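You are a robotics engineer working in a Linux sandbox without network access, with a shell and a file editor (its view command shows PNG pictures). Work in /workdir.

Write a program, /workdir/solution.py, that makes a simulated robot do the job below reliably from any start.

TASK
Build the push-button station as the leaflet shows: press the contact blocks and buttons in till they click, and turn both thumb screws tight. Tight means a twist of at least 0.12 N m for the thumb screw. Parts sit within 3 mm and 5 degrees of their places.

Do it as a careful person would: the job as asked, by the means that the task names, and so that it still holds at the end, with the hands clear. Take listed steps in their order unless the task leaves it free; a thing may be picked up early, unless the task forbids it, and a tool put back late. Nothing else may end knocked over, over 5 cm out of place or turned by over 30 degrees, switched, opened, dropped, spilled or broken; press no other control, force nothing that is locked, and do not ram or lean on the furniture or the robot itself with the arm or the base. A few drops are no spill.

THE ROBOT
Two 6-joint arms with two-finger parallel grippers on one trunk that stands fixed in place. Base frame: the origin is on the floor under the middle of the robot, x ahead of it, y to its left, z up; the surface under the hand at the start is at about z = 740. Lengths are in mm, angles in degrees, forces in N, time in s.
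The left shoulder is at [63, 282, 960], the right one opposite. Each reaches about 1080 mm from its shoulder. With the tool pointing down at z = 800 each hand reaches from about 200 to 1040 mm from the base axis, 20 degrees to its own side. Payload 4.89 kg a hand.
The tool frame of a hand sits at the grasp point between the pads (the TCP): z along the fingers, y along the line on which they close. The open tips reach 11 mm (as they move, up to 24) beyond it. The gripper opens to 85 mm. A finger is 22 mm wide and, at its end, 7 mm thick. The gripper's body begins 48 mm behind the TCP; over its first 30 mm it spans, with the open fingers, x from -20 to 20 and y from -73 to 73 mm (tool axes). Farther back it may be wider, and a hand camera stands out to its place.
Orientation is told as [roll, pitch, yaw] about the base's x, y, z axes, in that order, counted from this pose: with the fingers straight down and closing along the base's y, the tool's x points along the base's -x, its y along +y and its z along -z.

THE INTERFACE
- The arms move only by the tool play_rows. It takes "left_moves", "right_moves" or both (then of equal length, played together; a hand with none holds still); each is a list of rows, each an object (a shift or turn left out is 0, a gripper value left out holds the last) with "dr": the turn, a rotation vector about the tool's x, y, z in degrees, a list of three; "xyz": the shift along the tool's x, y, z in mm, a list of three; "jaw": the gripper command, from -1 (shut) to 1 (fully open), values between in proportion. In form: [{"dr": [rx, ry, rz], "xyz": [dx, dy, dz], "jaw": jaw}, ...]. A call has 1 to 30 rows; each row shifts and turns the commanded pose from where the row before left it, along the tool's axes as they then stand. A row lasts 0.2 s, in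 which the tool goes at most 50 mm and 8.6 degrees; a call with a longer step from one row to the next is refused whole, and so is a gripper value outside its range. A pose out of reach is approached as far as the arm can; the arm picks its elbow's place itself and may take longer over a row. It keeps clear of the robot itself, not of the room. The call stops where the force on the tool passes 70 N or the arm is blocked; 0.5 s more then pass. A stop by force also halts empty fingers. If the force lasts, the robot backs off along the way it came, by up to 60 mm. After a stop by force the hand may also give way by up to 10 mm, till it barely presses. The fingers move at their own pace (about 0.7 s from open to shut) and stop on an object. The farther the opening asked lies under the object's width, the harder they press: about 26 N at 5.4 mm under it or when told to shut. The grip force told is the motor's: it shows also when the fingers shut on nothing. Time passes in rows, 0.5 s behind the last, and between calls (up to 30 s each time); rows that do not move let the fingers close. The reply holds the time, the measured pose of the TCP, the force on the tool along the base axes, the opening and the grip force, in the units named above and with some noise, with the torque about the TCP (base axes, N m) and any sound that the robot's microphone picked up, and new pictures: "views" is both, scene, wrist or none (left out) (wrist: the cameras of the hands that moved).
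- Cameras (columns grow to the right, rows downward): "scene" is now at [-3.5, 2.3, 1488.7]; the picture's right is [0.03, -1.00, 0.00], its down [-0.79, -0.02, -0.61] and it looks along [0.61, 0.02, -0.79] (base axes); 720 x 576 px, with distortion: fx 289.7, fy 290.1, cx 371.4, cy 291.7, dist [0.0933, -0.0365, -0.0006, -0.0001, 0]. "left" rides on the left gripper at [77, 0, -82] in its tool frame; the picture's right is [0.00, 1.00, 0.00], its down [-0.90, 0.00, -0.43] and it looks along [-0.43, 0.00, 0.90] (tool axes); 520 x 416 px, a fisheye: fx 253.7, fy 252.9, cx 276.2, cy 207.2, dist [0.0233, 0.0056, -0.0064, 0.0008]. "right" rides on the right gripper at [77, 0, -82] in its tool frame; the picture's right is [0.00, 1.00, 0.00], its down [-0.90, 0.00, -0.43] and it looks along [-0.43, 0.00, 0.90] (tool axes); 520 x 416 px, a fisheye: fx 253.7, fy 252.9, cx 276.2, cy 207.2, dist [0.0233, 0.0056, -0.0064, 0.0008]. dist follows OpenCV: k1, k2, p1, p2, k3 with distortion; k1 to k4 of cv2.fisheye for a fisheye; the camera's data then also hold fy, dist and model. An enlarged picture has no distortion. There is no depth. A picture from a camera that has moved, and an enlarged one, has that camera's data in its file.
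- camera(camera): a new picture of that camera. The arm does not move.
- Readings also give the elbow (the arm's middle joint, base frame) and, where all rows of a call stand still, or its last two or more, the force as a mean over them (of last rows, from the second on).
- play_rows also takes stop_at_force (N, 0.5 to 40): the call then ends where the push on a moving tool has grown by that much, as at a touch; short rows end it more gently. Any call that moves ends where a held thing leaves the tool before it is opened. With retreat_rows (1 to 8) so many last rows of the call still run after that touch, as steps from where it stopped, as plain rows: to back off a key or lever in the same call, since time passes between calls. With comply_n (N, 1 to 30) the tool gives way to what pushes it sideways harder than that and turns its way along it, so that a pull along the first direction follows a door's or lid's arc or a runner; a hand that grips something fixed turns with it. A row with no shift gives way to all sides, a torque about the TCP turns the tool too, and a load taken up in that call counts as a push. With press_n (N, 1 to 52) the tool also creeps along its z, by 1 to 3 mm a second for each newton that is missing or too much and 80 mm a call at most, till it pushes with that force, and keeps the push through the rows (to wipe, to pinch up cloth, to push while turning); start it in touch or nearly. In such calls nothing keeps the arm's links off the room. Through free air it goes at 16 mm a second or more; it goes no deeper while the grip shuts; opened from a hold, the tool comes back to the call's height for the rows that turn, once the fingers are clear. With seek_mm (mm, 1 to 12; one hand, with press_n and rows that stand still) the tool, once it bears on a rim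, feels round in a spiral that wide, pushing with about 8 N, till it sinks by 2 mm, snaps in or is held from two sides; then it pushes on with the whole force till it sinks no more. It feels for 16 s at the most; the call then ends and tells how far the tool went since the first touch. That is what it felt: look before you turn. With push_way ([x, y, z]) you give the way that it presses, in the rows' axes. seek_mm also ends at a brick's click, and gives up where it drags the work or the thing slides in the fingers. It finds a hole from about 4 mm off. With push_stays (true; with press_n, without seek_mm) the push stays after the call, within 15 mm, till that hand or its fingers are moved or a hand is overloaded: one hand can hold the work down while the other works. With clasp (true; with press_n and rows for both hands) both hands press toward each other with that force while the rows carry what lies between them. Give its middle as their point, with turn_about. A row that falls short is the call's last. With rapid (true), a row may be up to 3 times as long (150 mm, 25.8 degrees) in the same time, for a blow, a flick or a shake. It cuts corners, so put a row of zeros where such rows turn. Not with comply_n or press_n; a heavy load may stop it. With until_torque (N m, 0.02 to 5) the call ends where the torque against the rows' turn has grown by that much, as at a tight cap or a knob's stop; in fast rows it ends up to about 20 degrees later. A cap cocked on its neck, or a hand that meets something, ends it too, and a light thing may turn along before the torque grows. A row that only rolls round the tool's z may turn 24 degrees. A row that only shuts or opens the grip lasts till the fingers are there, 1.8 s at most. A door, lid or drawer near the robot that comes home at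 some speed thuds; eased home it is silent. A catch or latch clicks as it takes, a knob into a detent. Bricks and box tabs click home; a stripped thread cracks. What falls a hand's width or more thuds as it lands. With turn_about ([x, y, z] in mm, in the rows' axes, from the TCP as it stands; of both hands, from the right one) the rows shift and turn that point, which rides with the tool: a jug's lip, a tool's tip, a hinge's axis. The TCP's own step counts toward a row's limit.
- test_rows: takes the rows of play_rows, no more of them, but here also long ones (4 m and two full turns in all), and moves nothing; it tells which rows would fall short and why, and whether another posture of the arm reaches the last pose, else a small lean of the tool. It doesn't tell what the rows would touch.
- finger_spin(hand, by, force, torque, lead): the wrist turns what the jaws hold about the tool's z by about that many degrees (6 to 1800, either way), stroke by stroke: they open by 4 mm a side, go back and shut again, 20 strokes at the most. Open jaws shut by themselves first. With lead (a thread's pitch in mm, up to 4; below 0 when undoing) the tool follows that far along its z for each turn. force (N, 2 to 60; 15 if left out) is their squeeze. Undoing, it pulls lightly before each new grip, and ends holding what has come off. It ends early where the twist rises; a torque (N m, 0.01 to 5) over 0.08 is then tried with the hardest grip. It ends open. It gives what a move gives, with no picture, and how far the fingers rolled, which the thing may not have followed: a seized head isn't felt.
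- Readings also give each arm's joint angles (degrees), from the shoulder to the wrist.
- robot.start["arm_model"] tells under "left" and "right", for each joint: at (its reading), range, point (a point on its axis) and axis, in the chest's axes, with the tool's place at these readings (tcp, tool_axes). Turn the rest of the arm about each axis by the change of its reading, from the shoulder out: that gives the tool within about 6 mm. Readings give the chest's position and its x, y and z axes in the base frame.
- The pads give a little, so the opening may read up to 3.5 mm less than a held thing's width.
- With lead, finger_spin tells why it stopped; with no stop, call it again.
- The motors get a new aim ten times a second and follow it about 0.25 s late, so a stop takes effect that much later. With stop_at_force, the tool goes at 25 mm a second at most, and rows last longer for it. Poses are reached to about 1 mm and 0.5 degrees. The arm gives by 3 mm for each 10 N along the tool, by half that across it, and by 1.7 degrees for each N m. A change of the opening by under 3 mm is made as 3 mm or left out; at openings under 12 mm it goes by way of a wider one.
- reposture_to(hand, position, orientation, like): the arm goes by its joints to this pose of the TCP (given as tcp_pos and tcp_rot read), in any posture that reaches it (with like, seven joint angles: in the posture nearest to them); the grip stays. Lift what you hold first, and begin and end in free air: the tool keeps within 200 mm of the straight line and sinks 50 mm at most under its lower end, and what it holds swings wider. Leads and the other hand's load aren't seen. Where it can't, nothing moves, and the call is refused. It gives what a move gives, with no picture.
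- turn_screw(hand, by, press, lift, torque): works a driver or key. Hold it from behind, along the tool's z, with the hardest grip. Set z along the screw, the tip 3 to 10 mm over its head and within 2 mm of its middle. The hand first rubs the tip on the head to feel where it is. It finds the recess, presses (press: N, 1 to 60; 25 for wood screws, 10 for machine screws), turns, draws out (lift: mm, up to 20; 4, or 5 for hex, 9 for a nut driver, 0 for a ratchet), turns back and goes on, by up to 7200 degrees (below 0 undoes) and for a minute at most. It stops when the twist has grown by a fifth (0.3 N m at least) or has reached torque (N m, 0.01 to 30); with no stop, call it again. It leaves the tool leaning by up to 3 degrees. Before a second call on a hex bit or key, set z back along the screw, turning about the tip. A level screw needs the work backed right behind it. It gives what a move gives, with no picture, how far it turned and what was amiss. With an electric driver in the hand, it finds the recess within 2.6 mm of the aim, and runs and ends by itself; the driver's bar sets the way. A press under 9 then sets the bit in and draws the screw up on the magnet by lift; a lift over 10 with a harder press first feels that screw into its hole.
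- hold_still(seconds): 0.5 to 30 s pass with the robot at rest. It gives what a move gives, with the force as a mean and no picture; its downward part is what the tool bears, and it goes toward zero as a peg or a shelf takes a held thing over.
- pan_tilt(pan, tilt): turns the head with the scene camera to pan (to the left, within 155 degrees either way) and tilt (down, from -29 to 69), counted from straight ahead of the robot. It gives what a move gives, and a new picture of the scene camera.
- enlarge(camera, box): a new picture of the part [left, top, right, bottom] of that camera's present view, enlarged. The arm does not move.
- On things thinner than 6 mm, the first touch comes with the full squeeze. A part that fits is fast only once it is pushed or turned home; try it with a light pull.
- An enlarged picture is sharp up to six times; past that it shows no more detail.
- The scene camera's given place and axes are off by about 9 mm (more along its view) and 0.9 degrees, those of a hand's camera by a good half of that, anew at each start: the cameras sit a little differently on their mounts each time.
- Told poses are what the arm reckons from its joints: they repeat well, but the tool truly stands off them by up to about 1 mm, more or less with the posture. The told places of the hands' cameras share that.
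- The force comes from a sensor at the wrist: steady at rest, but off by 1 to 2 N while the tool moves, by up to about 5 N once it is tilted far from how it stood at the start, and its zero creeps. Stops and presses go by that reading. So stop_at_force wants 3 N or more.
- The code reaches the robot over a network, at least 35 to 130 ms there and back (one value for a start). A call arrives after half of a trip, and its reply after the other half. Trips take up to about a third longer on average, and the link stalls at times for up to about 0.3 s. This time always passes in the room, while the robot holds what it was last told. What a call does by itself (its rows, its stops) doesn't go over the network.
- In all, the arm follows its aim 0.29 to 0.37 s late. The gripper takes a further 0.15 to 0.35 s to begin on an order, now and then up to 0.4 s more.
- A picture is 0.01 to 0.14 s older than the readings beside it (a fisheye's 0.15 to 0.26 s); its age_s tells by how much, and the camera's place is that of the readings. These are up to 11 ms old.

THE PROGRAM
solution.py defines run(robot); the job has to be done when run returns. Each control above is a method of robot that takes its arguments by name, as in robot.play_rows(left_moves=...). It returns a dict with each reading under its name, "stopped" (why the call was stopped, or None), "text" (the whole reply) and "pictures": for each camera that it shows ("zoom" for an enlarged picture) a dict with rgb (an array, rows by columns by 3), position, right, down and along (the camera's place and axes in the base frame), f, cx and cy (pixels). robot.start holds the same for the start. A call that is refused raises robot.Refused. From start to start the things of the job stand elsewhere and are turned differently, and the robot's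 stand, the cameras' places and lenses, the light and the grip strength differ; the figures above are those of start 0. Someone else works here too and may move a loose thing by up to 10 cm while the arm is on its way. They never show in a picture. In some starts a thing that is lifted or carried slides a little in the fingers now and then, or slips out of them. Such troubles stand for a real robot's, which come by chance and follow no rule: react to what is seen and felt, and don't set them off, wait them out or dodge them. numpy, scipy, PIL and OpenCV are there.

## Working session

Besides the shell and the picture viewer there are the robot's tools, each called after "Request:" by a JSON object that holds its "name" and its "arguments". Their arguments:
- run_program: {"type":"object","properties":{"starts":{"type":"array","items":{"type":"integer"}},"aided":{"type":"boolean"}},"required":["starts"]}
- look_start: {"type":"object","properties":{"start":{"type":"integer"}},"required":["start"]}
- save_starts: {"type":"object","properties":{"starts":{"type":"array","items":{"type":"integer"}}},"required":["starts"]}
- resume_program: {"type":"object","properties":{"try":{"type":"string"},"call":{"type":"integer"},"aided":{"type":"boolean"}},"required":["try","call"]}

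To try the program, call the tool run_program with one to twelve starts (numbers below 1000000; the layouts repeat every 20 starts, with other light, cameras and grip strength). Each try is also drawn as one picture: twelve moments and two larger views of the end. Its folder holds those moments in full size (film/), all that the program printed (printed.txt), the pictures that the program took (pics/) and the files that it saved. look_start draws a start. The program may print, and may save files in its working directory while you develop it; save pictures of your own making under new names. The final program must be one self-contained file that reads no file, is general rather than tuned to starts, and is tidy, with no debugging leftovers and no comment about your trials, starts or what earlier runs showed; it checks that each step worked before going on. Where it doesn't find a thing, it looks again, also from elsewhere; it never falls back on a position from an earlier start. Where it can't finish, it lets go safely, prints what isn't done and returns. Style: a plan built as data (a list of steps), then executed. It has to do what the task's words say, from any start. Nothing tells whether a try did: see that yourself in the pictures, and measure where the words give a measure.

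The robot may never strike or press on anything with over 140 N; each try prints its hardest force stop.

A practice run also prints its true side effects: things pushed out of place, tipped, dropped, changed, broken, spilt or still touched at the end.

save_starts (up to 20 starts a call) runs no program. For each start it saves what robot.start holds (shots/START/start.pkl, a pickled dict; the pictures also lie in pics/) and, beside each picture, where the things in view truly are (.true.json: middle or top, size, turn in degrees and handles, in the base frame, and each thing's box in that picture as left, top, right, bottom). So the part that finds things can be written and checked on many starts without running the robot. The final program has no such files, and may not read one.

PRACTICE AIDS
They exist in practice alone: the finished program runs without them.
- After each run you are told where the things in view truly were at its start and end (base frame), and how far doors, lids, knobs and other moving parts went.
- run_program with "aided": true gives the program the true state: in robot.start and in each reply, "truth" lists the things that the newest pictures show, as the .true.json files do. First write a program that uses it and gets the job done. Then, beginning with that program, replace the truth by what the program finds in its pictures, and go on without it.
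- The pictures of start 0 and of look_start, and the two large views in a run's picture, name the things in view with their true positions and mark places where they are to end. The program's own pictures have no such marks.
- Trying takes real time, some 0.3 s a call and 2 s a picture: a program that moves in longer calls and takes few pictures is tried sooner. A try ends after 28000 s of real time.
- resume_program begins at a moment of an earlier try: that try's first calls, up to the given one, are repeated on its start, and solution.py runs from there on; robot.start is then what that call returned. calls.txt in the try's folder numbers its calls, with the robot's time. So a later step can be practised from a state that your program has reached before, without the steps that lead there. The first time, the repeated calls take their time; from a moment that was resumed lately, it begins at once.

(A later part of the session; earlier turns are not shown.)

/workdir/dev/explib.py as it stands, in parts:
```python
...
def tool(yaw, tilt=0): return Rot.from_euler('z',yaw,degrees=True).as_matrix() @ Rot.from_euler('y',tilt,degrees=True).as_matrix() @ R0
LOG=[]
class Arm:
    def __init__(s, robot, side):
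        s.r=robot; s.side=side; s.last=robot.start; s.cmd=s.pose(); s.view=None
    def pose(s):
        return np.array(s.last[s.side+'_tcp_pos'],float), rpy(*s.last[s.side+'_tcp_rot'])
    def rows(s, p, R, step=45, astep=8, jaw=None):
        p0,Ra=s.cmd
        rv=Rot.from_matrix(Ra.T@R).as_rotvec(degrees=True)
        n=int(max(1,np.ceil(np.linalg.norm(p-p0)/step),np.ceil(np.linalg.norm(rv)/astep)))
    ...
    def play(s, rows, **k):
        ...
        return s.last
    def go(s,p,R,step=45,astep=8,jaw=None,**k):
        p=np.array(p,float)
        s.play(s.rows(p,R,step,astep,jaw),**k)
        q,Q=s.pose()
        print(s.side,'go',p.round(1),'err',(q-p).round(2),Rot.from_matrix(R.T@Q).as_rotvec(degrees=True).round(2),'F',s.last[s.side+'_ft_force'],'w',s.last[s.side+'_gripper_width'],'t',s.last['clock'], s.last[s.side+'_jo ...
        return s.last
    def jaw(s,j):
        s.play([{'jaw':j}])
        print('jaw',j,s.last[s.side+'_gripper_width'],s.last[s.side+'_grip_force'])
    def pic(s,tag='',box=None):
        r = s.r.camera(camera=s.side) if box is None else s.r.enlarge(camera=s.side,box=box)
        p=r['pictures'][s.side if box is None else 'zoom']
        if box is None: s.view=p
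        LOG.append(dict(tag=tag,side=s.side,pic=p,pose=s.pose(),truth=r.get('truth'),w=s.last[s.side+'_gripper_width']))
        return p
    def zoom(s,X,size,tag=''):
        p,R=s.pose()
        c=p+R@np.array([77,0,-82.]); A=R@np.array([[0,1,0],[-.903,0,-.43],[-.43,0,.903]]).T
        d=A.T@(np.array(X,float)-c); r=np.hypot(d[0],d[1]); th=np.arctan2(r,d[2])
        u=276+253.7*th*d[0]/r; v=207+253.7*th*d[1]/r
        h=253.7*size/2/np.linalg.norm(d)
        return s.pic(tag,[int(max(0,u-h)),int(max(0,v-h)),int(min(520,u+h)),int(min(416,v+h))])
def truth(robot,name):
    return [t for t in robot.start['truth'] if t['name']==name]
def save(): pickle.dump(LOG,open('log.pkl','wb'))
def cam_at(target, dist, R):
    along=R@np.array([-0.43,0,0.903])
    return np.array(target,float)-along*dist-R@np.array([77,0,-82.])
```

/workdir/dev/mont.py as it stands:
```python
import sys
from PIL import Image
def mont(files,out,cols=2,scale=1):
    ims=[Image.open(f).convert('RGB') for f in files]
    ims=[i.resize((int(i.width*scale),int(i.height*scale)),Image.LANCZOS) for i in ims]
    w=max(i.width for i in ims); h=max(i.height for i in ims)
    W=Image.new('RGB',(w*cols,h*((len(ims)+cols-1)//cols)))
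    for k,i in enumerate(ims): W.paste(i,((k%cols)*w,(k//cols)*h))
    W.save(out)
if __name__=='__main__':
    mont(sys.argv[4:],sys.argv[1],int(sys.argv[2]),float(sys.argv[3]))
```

View /workdir/pics/m.png

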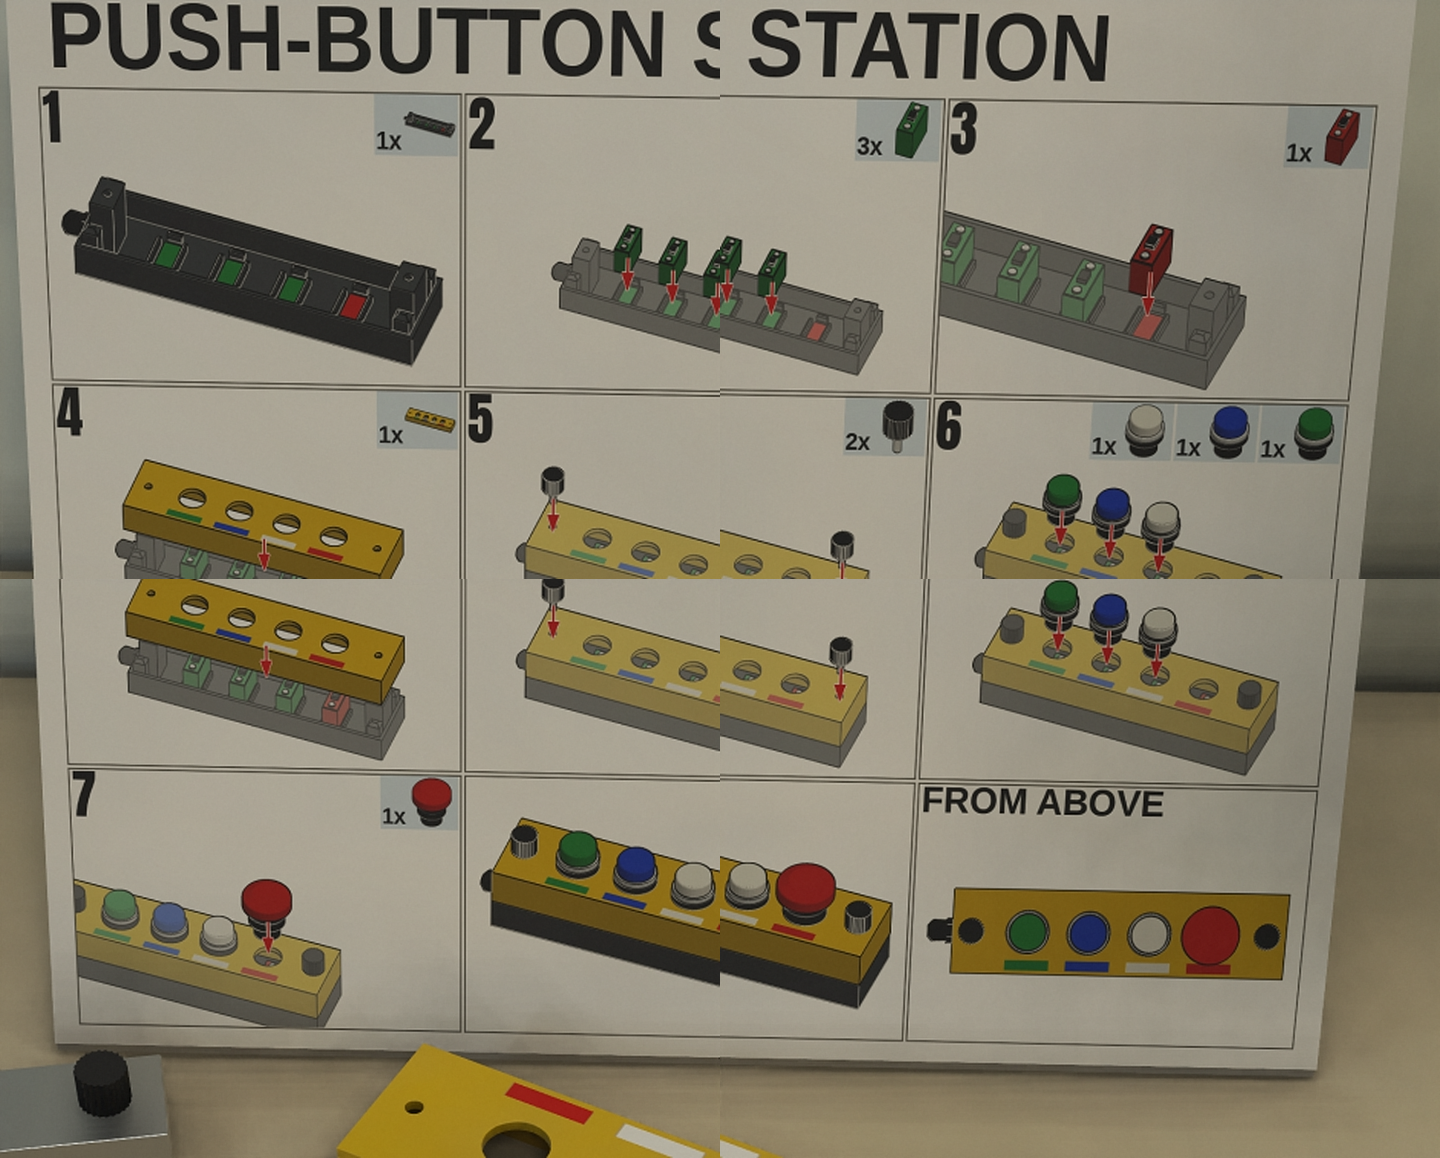

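Request:
{"name": "run_program", "arguments": {"starts": [0], "aided": true}}

```text
start 0: the program ran to its end; ended at 19 s after 20 calls; force stops 0; side effects: none; picture: runs/005_start0/film.png
truly, at the start (base frame, mm): station base middle [569.0, 43.0, 762.0], turned 98.0 degrees; station lid middle [722.0, -23.0, 753.0], turned 63.0 degrees; contact block middle [398.0, 67.0, 747.0], turned 76.0 degrees; push button middle [483.0, 2.0, 756.0], turned 165.0 degrees; contact block middle [390.0, 140.0, 747.0], turned 94.0 degrees; push button middle [593.0, -217.0, 756.0], turned -136.0 degrees; contact block middle [532.0, 277.0, 747.0], turned -151.0 degrees; push button middle [699.0, -268.0, 756.0], turned 133.0 degrees; contact block middle [444.0, 257.0, 747.0], turned 6.0 degrees; mushroom button middle [450.0, -248.0, 762.0], turned -17.0 degrees; thumb screw middle [769.0, 222.0, 759.0], turned 100.0 degrees; thumb screw middle [777.0, 173.0, 759.0], turned 100.0 degrees; screw stand middle [773.0, 198.0, 750.0], turned -80.0 degrees; stick box middle [440.0, -525.0, 754.0], turned -90.0 degrees
truly, at the end (base frame, mm): station base middle [569.0, 43.0, 762.0], turned 98.0 degrees; station lid middle [722.0, -23.0, 753.0], turned 63.0 degrees; contact block middle [398.0, 67.0, 747.0], turned 76.0 degrees; push button middle [483.0, 2.0, 756.0], turned 165.0 degrees; contact block middle [390.0, 140.0, 747.0], turned 94.0 degrees; push button middle [593.0, -217.0, 756.0], turned -136.0 degrees; contact block middle [532.0, 277.0, 747.0], turned -151.0 degrees; push button middle [699.0, -268.0, 756.0], turned 133.0 degrees; contact block middle [444.0, 257.0, 747.0], turned 6.0 degrees; mushroom button middle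 [450.0, -248.0, 762.0], turned -17.0 degrees; thumb screw middle [769.0, 222.0, 759.0], turned 100.0 degrees; thumb screw middle [777.0, 173.0, 759.0], turned 100.0 degrees; screw stand middle [773.0, 198.0, 750.0], turned -80.0 degrees; leaflet middle [914.0, -14.0, 873.0], turned -91.0 degrees; stick box middle [440.0, -525.0, 754.0], turned -90.0 degrees; wrist camera middle [553.0, -570.0, 758.0], turned -86.0 degrees
right go [ 450. -400. 1050.] err [-0.3  0.1 -0.2] [-0.1 -0.2 -0. ] F [-0.3, 0.1, -0.2] w 85.1 t 1.7 [-17.2, -16.2, 0.0, 117.5, 101.4, 89.8, -17.2]
left go [752.6 -38.6 888.9] err [-10.9   39.49  22.83] [ 0.51 -3.37 -3.23] F [1.5, -0.2, -0.6] w 85.1 t 4.1 [22.3, 73.1, 0.0, 3.7, 54.7, 91.3, -1.1]
left go [786.6  28.3 828.9] err [-11.52  41.35  22.84] [ 0.76 -3.18 -3.31] F [0.8, 0.4, -1.0] w 85.1 t 5.6 [17.4, 67.9, 0.0, 23.2, 68.9, 93.0, -5.6]
left go [ 718.5 -105.4  828.9] err [-4.52 38.2  21.44] [ 0.65 -3.38 -3.32] F [1.0, -0.1, -1.0] w 85.1 t 7.4 [27.0, 78.3, 0.0, 2.0, 58.2, 89.4, 3.3]
left go [737.5  53.3 834.5] err [-13.02  38.63  20.17] [-1.6  -2.99 -2.8 ] F [-1.7, -0.9, 0.1] w 85.1 t 9.6 [14.9, 36.2, 0.0, 96.1, 155.1, 87.0, -8.4]
left go [669.4 -80.4 834.5] err [-5.12 35.09 18.27] [-1.9  -2.88 -2.81] F [-1.9, -1.0, 0.0] w 85.1 t 11.2 [28.3, 39.0, 0.0, 91.2, 153.0, 92.5, 4.0]
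left go [752.2  36.2 837.1] err [-12.36  39.02  20.8 ] [ 2.75 -0.8  -3.52] F [-0.5, -1.3, 0.3] w 85.1 t 14.4 [20.1, 43.4, 0.0, 74.0, 121.4, 100.5, 86.1]
left go [560. 100. 950.] err [-21.3  30.    8.6] [ 0.71 -3.32 -3.08] F [0.2, -1.0, 0.3] w 85.1 t 16.8 [17.5, 11.2, 0.0, 106.5, 121.1, 90.4, 20.6]
left go [640. -20. 930.] err [-13.8  34.3  16. ] [-1.63 -3.03 -2.65] F [-3.2, -0.5, 1.3] w 85.1 t 18.7 [33.2, 29.6, 0.0, 107.8, 179.5, 115.5, 26.6]
```

```bash
cd /workdir; f=(runs/005_start0/pics/*zoom.png); python3 dev/mont.py pics/m.png 3 0.9 ${f[@]:0:6}
```

```text
(no output)
```

View /workdir/pics/m.png

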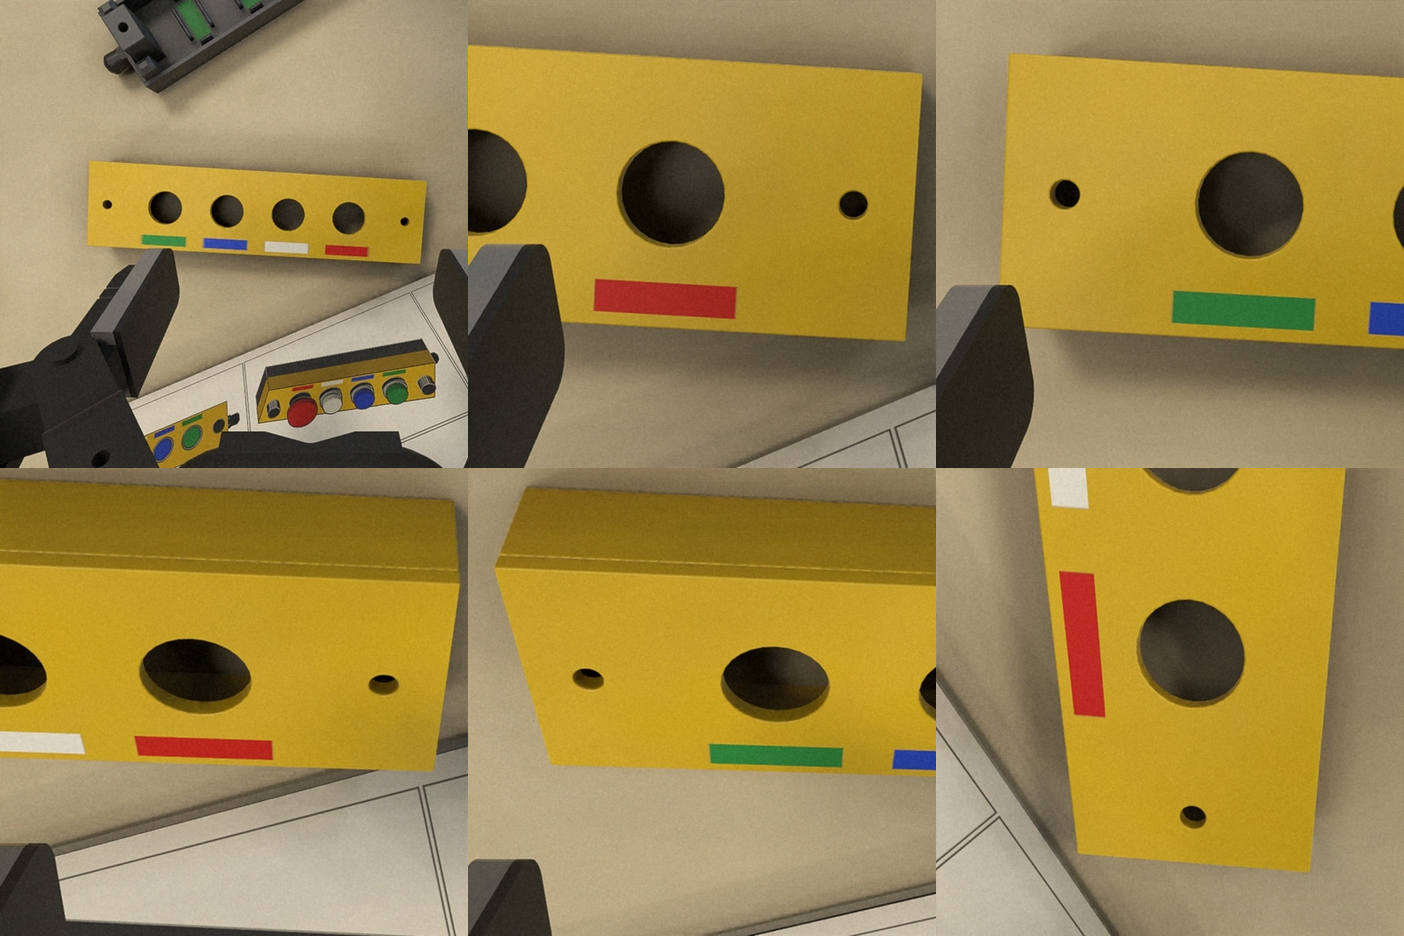

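```bash
cd /workdir; python3 - <<'EOF'
s=open('/workdir/dev/explib.py').read()
s=s.replace("s.play(s.rows(p,R,step,astep,jaw),**k)","s.play(s.rows(p,R,step,astep,jaw)+[{}]*still,**k)").replace("def go(s,p,R,step=45,astep=8,jaw=None,**k)","def go(s,p,R,step=45,astep=8,jaw=None,still=0,**k)")
s=s.replace("s.last['clock'], s.last[s.side+'_joint angles'])","s.last['clock'], s.last[s.side+'_joint angles'], extra(s.last))")
s=s.replace("class Arm:","""KNOWN=('clock','stopped','text','pictures','truth','chest','head','left_','right_','arm_model','left joints','right joints')
def extra(r): return {k:v for k,v in r.items() if not k.startswith(KNOWN)}
def tip(w): return 11+np.sqrt(57.5**2-(w/2-5.7)**2)-44.2
def J(w): return float(np.clip(w/85*2-1,-1,1))
class Arm:""")
open('/workdir/dev/explib.py','w').write(s)
EOF
cat > dev/e1.py <<'EOF'
def run(robot):
    L=Arm(robot,'left'); Rr=Arm(robot,'right')
    Rr.go([380,-520,1050],tool(-20))
    P=np.array([520,250,850.])
    L.go(P,tool(0))
    for i in range(3):
        L.last=robot.hold_still(seconds=0.5); print('hold',(L.pose()[0]-P).round(2),L.last['left_tcp_rot'])
    for d in [(0.3,0,0),(0.3,0,0),(0.3,0,0),(-0.3,0,0),(-0.3,0,0),(-0.3,0,0),(0,0.3,0),(0,0.3,0),(0,0.3,0),(0,-0.3,0),(0,-0.3,0),(0,-0.3,0),(0,0,-3),(0,0,-3),(0,0,-10),(0,0,10)]:
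        P=P+d; L.go(P,tool(0),still=2)
    for w in (60,44,30,20,14,0,20,44):
        L.jaw(J(w))
    b=truth(robot,'contact block')[2]
    ya=b['yaw']; a=np.array([np.cos(np.radians(ya)),np.sin(np.radians(ya)),0]); z=np.array([0,0,1.])
    c=np.array(b['centre'])-1.5*a
    al=27
    R=tool(ya+180,-al)
    T=c+2.5*a; T[2]=740+2+11*np.sin(np.radians(al))
    p=T-tip(32)*R[:,2]
    L.go(p+[0,0,60],R,still=2); L.pic(); L.zoom(c,80)
    L.go(p,R,step=15,still=2,stop_at_force=6); L.pic()
    r=robot.enlarge(camera='scene',box=[220,220,340,320])
    L.jaw(J(0)); L.pic()
    L.go(p+[0,0,60],R,still=2); L.pic(); L.zoom(c+[0,0,60],80)
    print(L.last['truth'] if 'truth' in L.last else None)
    # stand up
    R2=tool(-90,90-al)
    print(robot.test_rows(left_moves=L.rows(np.array([470,330,830.]),R2,step=4000,astep=720))['text'])
    R2=tool(90,90-al)
    print(robot.test_rows(left_moves=L.rows(np.array([470,330,830.]),R2,step=4000,astep=720))['text'])
    save()
EOF
cat dev/explib.py dev/e1.py > solution.py
```

```text
(no output)
```

Request:
{"name": "run_program", "arguments": {"starts": [0], "aided": true}}

```text
start 0: the program ran to its end; ended at 48 s after 42 calls; force stops 0; side effects: pb block back is still touched; picture: runs/006_start0/film.png
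truly, at the start (base frame, mm): station base middle [569.0, 43.0, 762.0], turned 98.0 degrees; station lid middle [722.0, -23.0, 753.0], turned 63.0 degrees; contact block middle [398.0, 67.0, 747.0], turned 76.0 degrees; push button middle [483.0, 2.0, 756.0], turned 165.0 degrees; contact block middle [390.0, 140.0, 747.0], turned 94.0 degrees; push button middle [593.0, -217.0, 756.0], turned -136.0 degrees; contact block middle [532.0, 277.0, 747.0], turned -151.0 degrees; push button middle [699.0, -268.0, 756.0], turned 133.0 degrees; contact block middle [444.0, 257.0, 747.0], turned 6.0 degrees; mushroom button middle [450.0, -248.0, 762.0], turned -17.0 degrees; thumb screw middle [769.0, 222.0, 759.0], turned 100.0 degrees; thumb screw middle [777.0, 173.0, 759.0], turned 100.0 degrees; screw stand middle [773.0, 198.0, 750.0], turned -80.0 degrees; stick box middle [440.0, -525.0, 754.0], turned -90.0 degrees
truly, at the end (base frame, mm): station base middle [569.0, 43.0, 762.0], turned 98.0 degrees; station lid middle [722.0, -23.0, 753.0], turned 63.0 degrees; contact block middle [398.0, 67.0, 747.0], turned 76.0 degrees; push button middle [483.0, 2.0, 756.0], turned 165.0 degrees; contact block middle [390.0, 140.0, 747.0], turned 94.0 degrees; push button middle [593.0, -217.0, 756.0], turned -136.0 degrees; contact block middle [532.0, 277.0, 807.0], turned -62.0 degrees; push button middle [699.0, -268.0, 756.0], turned 133.0 degrees; contact block middle [444.0, 257.0, 747.0], turned 6.0 degrees; mushroom button middle [450.0, -248.0, 762.0], turned -17.0 degrees; thumb screw middle [769.0, 222.0, 759.0], turned 100.0 degrees; thumb screw middle [777.0, 173.0, 759.0], turned 100.0 degrees; screw stand middle [773.0, 198.0, 750.0], turned -80.0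 degrees; stick box middle [440.0, -525.0, 754.0], turned -90.0 degrees; sensor box middle [440.0, -618.0, 758.0], turned -90.0 degrees; wrist camera middle [553.0, -570.0, 758.0], turned -86.0 degrees
6, 35.8] {}
jaw -1.0 31.9 25.3
left go [521.8 271.4 827.8] err [-0.25  0.03  0.28] [-0.11  0.1   0.18] F [-0.9, -0.2, 0.7] w 31.9 t 48.1 [10.2, 18.8, 0.0, 136.1, 176.3, 106.7, 35.9] {}
[{'name': 'station base', 'centre': [569.0, 43.0, 762.0], 'size': [247.0, 58.0, 44.0], 'yaw': 98.0, 'tilt': 0, 'foot_top_z': [740.0, 783.0]}, {'name': 'station lid', 'centre': [722.0, -23.0, 753.0], 'size': [230.0, 58.0, 26.0], 'yaw': 63.0, 'tilt': 0, 'foot_top_z': [740.0, 766.0]}, {'name': 'contact block', 'centre': [398.0, 67.0, 747.0], 'size': [14.0, 32.0, 28.0], 'yaw': 76.0, 'tilt': 90, 'foot_top_z': [740.0, 754.0]}, {'name': 'push button', 'centre': [483.0, 2.0, 756.0], 'size': [30.0, 30.0, 33.0], 'yaw': 165.0, 'tilt': 0, 'foot_top_z': [740.0, 773.0]}, {'name': 'contact block', 'centre': [390.0, 140.0, 747.0], 'size': [14.0, 32.0, 28.0], 'yaw': 94.0, 'tilt': 90, 'foot_top_z': [740.0, 754.0]}, {'name': 'push button', 'centre': [593.0, -217.0, 756.0], 'size': [30.0, 30.0, 33.0], 'yaw': -136.0, 'tilt': 0, 'foot_top_z': [740.0, 773.0]}, {'name': 'contact block', 'centre': [532.0, 277.0, 807.0], 'size': [14.0, 32.0, 28.0], 'yaw': -63.0, 'tilt': 90, 'foot_top_z': [800.0, 814.0]}, {'name': 'push button', 'centre': [699.0, -268.0, 756.0], 'size': [30.0, 30.0, 33.0], 'yaw': 133.0, 'tilt': 0, 'foot_top_z': [740.0, 773.0]}, {'name': 'contact block', 'centre': [444.0, 257.0, 747.0], 'size': [14.0, 32.0, 28.0], 'yaw': 6.0, 'tilt': 90, 'foot_top_z': [740.0, 754.0]}, {'name': 'mushroom button', 'centre': [450.0, -248.0, 762.0], 'size': [40.0, 40.0, 44.0], 'yaw': -17.0, 'tilt': 0, 'foot_top_z': [740.0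, 784.0]}, {'name': 'thumb screw', 'centre': [769.0, 222.0, 759.0], 'size': [18.0, 18.0, 30.0], 'yaw': 100.0, 'tilt': 0, 'foot_top_z': [744.0, 774.0]}, {'name': 'thumb screw', 'centre': [777.0, 173.0, 759.0], 'size': [18.0, 18.0, 30.0], 'yaw': 100.0, 'tilt': 0, 'foot_top_z': [744.0, 774.0]}, {'name': 'screw stand', 'centre': [773.0, 198.0, 750.0], 'size': [90.0, 40.0, 20.0], 'yaw': -80.0, 'tilt': 0, 'foot_top_z': [740.0, 760.0]}, {'name': 'stick box', 'centre': [440.0, -525.0, 754.0], 'size': [46.0, 75.0, 28.0], 'yaw': -90.0, 'tilt': 0, 'foot_top_z': [740.0, 768.0]}, {'name': 'sensor box', 'centre': [440.0, -618.0, 758.0], 'size': [52.0, 85.0, 36.0], 'yaw': -90.0, 'tilt': 0, 'foot_top_z': [740.0, 776.0]}, {'name': 'wrist camera', 'centre': [553.0, -570.0, 758.0], 'size': [44.0, 44.0, 36.0], 'yaw': -86.0, 'tilt': 0, 'foot_top_z': [740.0, 776.0]}]
every row is in reach
every row is in reach
```

```bash
cd /workdir; cut -c1-210 runs/006_start0/printed.txt | head -40; f=(runs/006_start0/pics/0[0-9][0-9]_*.png); python3 dev/mont.py pics/m.png 4 0.9 ${f[@]:3:7}
```

```text
right go [ 380. -520. 1050.] err [-0.1  0.4  0. ] [-0.2 -0.2  0.1] F [0.4, 0.6, 0.1] w 85.1 t 2.3 [-41.0, -25.4, 0.0, 123.0, 97.7, 89.8, -20.9] {}
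left go [520. 250. 850.] err [-0.3  0.2  0.2] [0. 0. 0.] F [0.2, -0.3, 0.1] w 85.1 t 4.4 [4.4, 13.4, 0.0, 122.5, 135.9, 90.0, 4.4] {}
hold [-0.3  0.2  0.2] [0.0, 0.0, 0.0]
hold [-0.3  0.2  0.2] [0.0, 0.0, 0.0]
hold [-0.3  0.2  0.2] [0.0, 0.0, 0.0]
left go [520.3 250.  850. ] err [-0.6  0.2  0.2] [0. 0. 0.] F [0.2, -0.3, 0.1] w 85.1 t 8.9 [4.4, 13.4, 0.0, 122.4, 135.8, 90.0, 4.4] {}
left go [520.6 250.  850. ] err [-0.9  0.2  0.2] [0. 0. 0.] F [0.4, -0.3, 0.1] w 85.1 t 10.2 [4.4, 13.4, 0.0, 122.4, 135.8, 90.0, 4.4] {}
left go [520.9 250.  850. ] err [0.  0.2 0.1] [0. 0. 0.] F [-0.1, -0.4, 0.3] w 85.1 t 11.4 [4.4, 13.5, 0.0, 122.3, 135.8, 90.0, 4.4] {}
left go [520.6 250.  850. ] err [0.3 0.2 0.1] [0. 0. 0.] F [0.1, -0.2, 0.1] w 85.1 t 12.7 [4.4, 13.5, 0.0, 122.3, 135.8, 90.0, 4.4] {}
left go [520.3 250.  850. ] err [-0.4  0.3  0.4] [0. 0. 0.] F [-0.2, -0.2, 0.2] w 85.1 t 14.0 [4.4, 13.4, 0.0, 122.4, 135.8, 90.0, 4.4] {}
left go [520. 250. 850.] err [-0.1  0.3  0.4] [0. 0. 0.] F [-0.3, -0.4, 0.3] w 85.1 t 15.3 [4.4, 13.4, 0.0, 122.4, 135.8, 90.0, 4.4] {}
left go [520.  250.3 850. ] err [-0.1  0.   0.3] [0. 0. 0.] F [-0.2, -0.3, 0.2] w 85.1 t 16.6 [4.4, 13.4, 0.0, 122.4, 135.8, 90.0, 4.4] {}
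left go [520.  250.6 850. ] err [-0.1 -0.3  0.4] [0. 0. 0.] F [-0.1, -0.3, 0.4] w 85.1 t 17.9 [4.4, 13.4, 0.0, 122.4, 135.8, 90.0, 4.4] {}
left go [520.  250.9 850. ] err [-0.1 -0.6  0.3] [0. 0. 0.] F [-0.4, -0.1, 0.1] w 85.1 t 19.2 [4.4, 13.4, 0.0, 122.4, 135.8, 90.0, 4.4] {}
left go [520.  250.6 850. ] err [-0.1 -0.3  0.4] [0. 0. 0.] F [-0.2, -0.3, 0.2] w 85.1 t 20.4 [4.4, 13.4, 0.0, 122.4, 135.8, 90.0, 4.4] {}
left go [520.  250.3 850. ] err [-0.1  0.   0.4] [0. 0. 0.] F [-0.4, -0.3, 0.4] w 85.1 t 21.7 [4.4, 13.4, 0.0, 122.4, 135.8, 90.0, 4.4] {}
left go [520. 250. 850.] err [-0.1  0.3  0.3] [0. 0. 0.] F [-0.2, -0.3, -0.1] w 85.1 t 23.0 [4.4, 13.4, 0.0, 122.4, 135.8, 90.0, 4.4] {}
left go [520. 250. 847.] err [-0.1  0.2  0.3] [0. 0. 0.] F [-0.3, 0.0, -0.1] w 85.1 t 24.3 [4.4, 13.7, 0.0, 122.6, 136.3, 90.0, 4.4] {}
left go [520. 250. 844.] err [0.  0.5 0.2] [0. 0. 0.] F [0.1, -0.5, 0.6] w 85.1 t 25.6 [4.4, 14.1, 0.0, 122.7, 136.8, 90.0, 4.4] {}
left go [520. 250. 834.] err [-0.1  0.4  0.5] [0. 0. 0.] F [-0.1, 0.3, 0.4] w 85.1 t 26.9 [4.4, 15.2, 0.0, 123.2, 138.4, 90.0, 4.4] {}
left go [520. 250. 844.] err [0.  0.1 0.4] [0. 0. 0.] F [-0.1, -0.5, -0.9] w 85.1 t 28.2 [4.4, 14.1, 0.0, 122.7, 136.8, 90.0, 4.4] {}
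jaw 0.41176470588235303 60.5 0.1
jaw 0.03529411764705892 44.4 0.1
jaw -0.2941176470588235 30.4 0.0
jaw -0.5294117647058824 20.5 0.0
jaw -0.6705882352941177 14.3 0.0
jaw -1.0 0.0 19.1
jaw -0.5294117647058824 20.0 0.1
jaw 0.03529411764705892 44.0 0.1
left go [521.8 271.4 827.8] err [ 0.05 -0.17  0.58] [-0.11  0.1   0.18] F [-1.2, -0.9, 1.4] w 44.0 t 40.7 [10.2, 18.7, 0.0, 136.1, 176.2, 106.7, 35.9] {}
left go [521.8 271.4 767.8] err [ 0.05 -0.07  0.38] [-0.11  0.1   0.18] F [-1.6, -0.7, 1.7] w 44.0 t 44.4 [10.2, 29.8, 0.0, 136.6, 187.8, 106.6, 35.8] {}
jaw -1.0 31.9 25.3
left go [521.8 271.4 827.8] err [-0.25  0.03  0.28] [-0.11  0.1   0.18] F [-0.9, -0.2, 0.7] w 31.9 t 48.1 [10.2, 18.8, 0.0, 136.1, 176.3, 106.7, 35.9] {}
[{'name': 'station base', 'centre': [569.0, 43.0, 762.0], 'size': [247.0, 58.0, 44.0], 'yaw': 98.0, 'tilt': 0, 'foot_top_z': [740.0, 783.0]}, {'name': 'station lid', 'centre': [722.0, -23.0, 753.0], 'size': [23
every row is in reach
every row is in reach
```

View /workdir/pics/m.png

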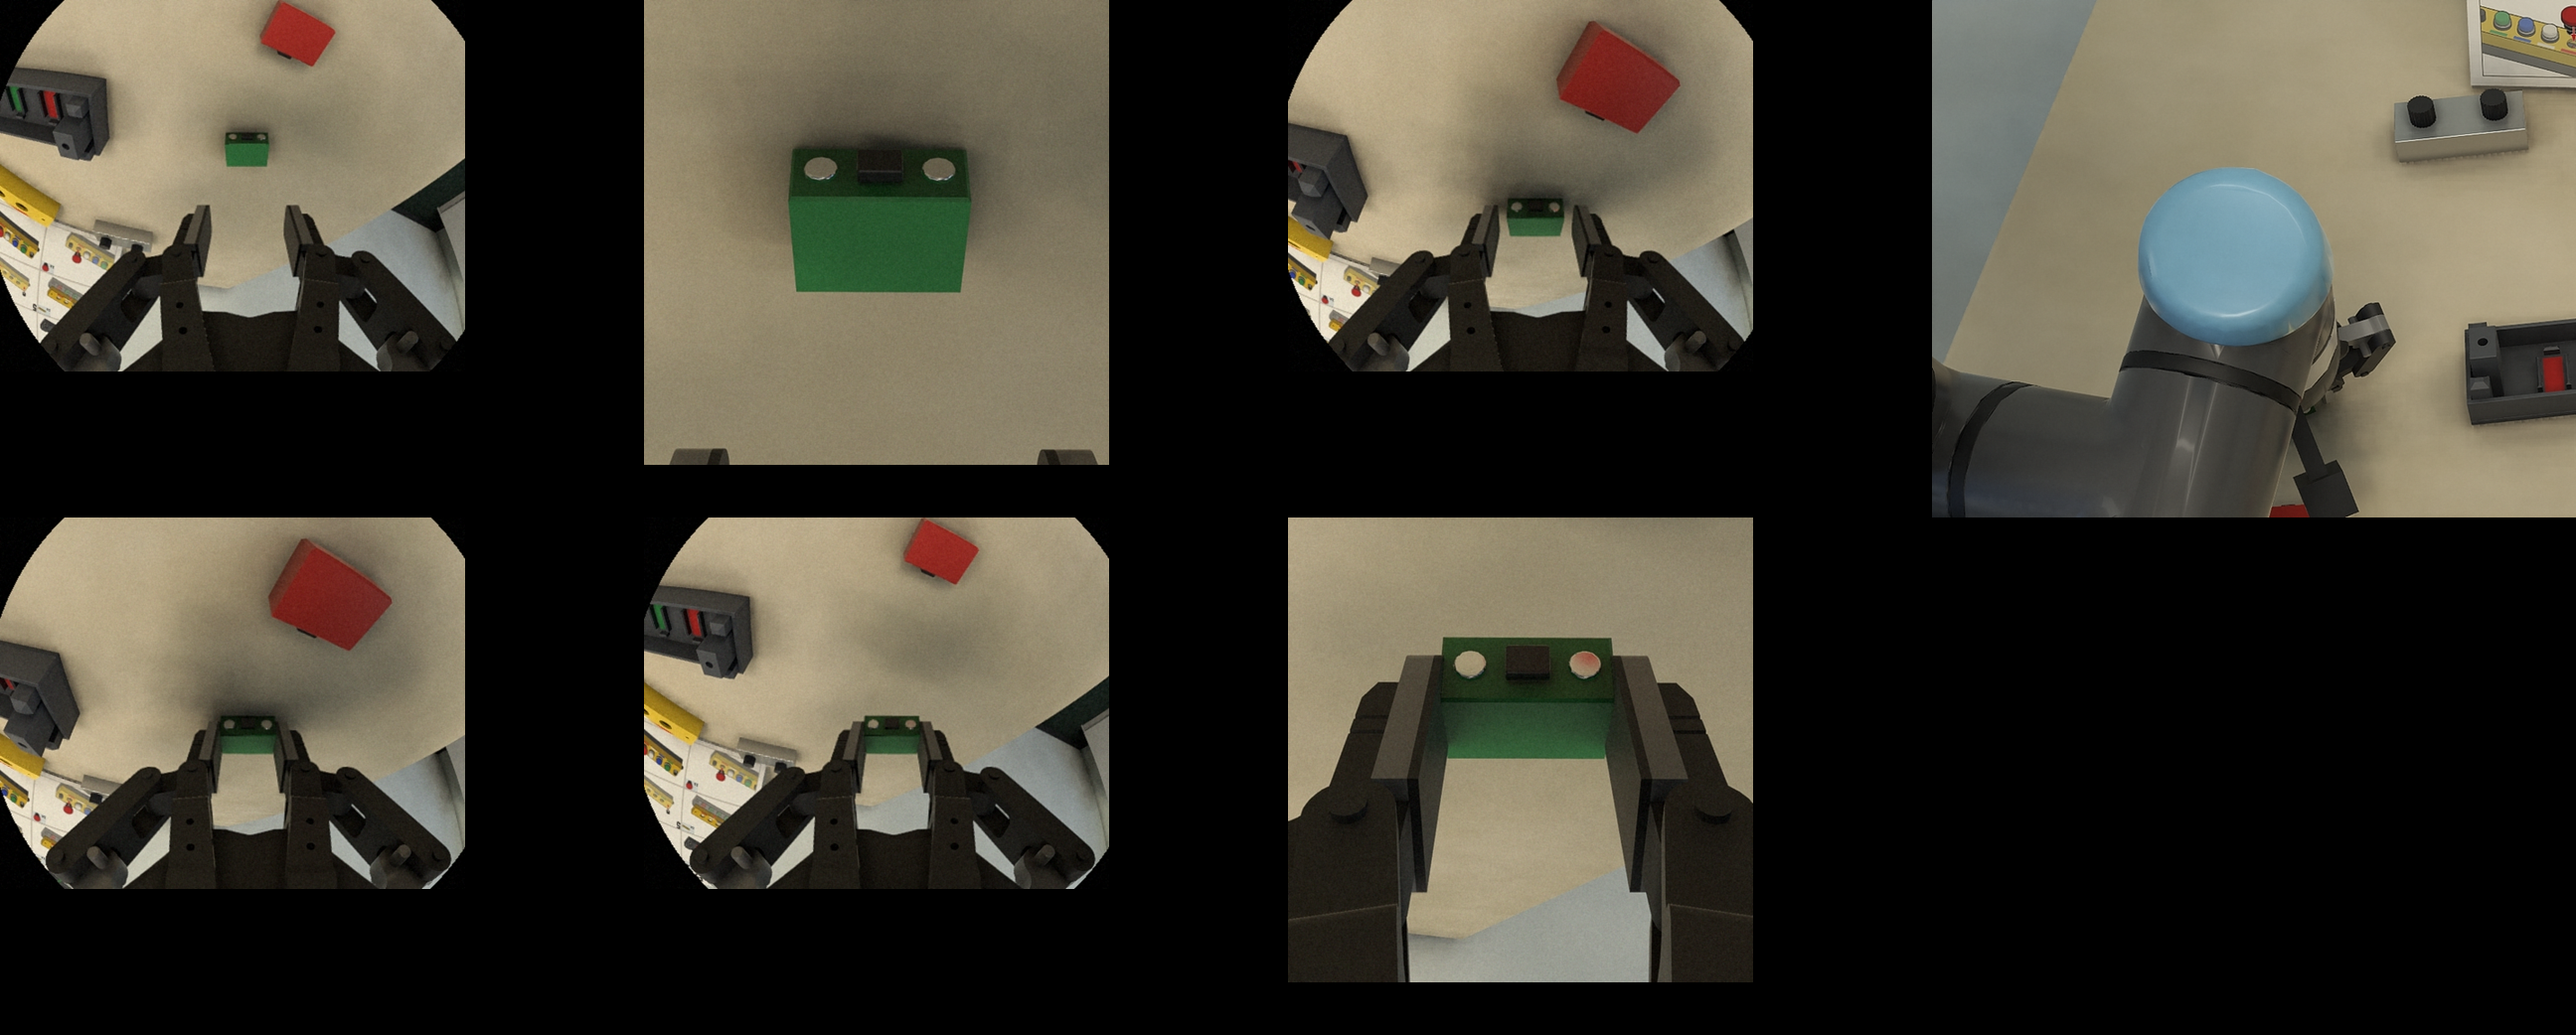

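```bash
cd /workdir; cat > dev/e1.py <<'EOF'
import time
def wrap(a): return (a+180)%360-180
def run(robot):
    L=Arm(robot,'left'); Rr=Arm(robot,'right')
    for A,sg in ((L,1),(Rr,-1)):
        A.go([330,sg*640,1080],tool(sg*35),still=1)
    r=robot.pan_tilt(pan=0,tilt=55)
    LOG.append(dict(tag='scene',side='scene',pic=r['pictures']['scene'],truth=r['truth']))
    r=robot.enlarge(camera='scene',box=[140,130,600,430])
    LOG.append(dict(tag='scenezoom',side='scene',pic=r['pictures']['zoom'],truth=r['truth']))
    T={}
    for t in r['truth']: T.setdefault(t['name'],[]).append(t)
    def look(A,X,yaw,tilt,d,size,tag):
        R=tool(yaw,tilt); p=cam_at(X,d,R)
        if np.hypot(p[0]-60,p[1]-(420 if A is L else -420))>800: return
        A.go(p,R,still=1); A.zoom(X,size,tag)
    for A in (L,Rr):
        for name,size,d in (('station lid',280,260),('station base',290,240),('contact block',90,190),('thumb screw',110,190),('push button',90,190),('mushroom button',90,200)):
            for t in T.get(name,[])[:3 if name=='push button' else 1]:
                X=np.array(t['centre'])
                if name in('push button','mushroom button') and A is L: continue
                if name in('contact block','thumb screw') and A is Rr: continue
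                look(A,X,0,0,d,size,name)
        A.pic('wide')
        sg=1 if A is L else -1
        A.go([450,sg*200,1000],tool(0)); A.go([330,sg*640,1080],tool(sg*35))
    save()
EOF
cat dev/explib.py dev/e1.py > solution.py
```

```text
(no output)
```

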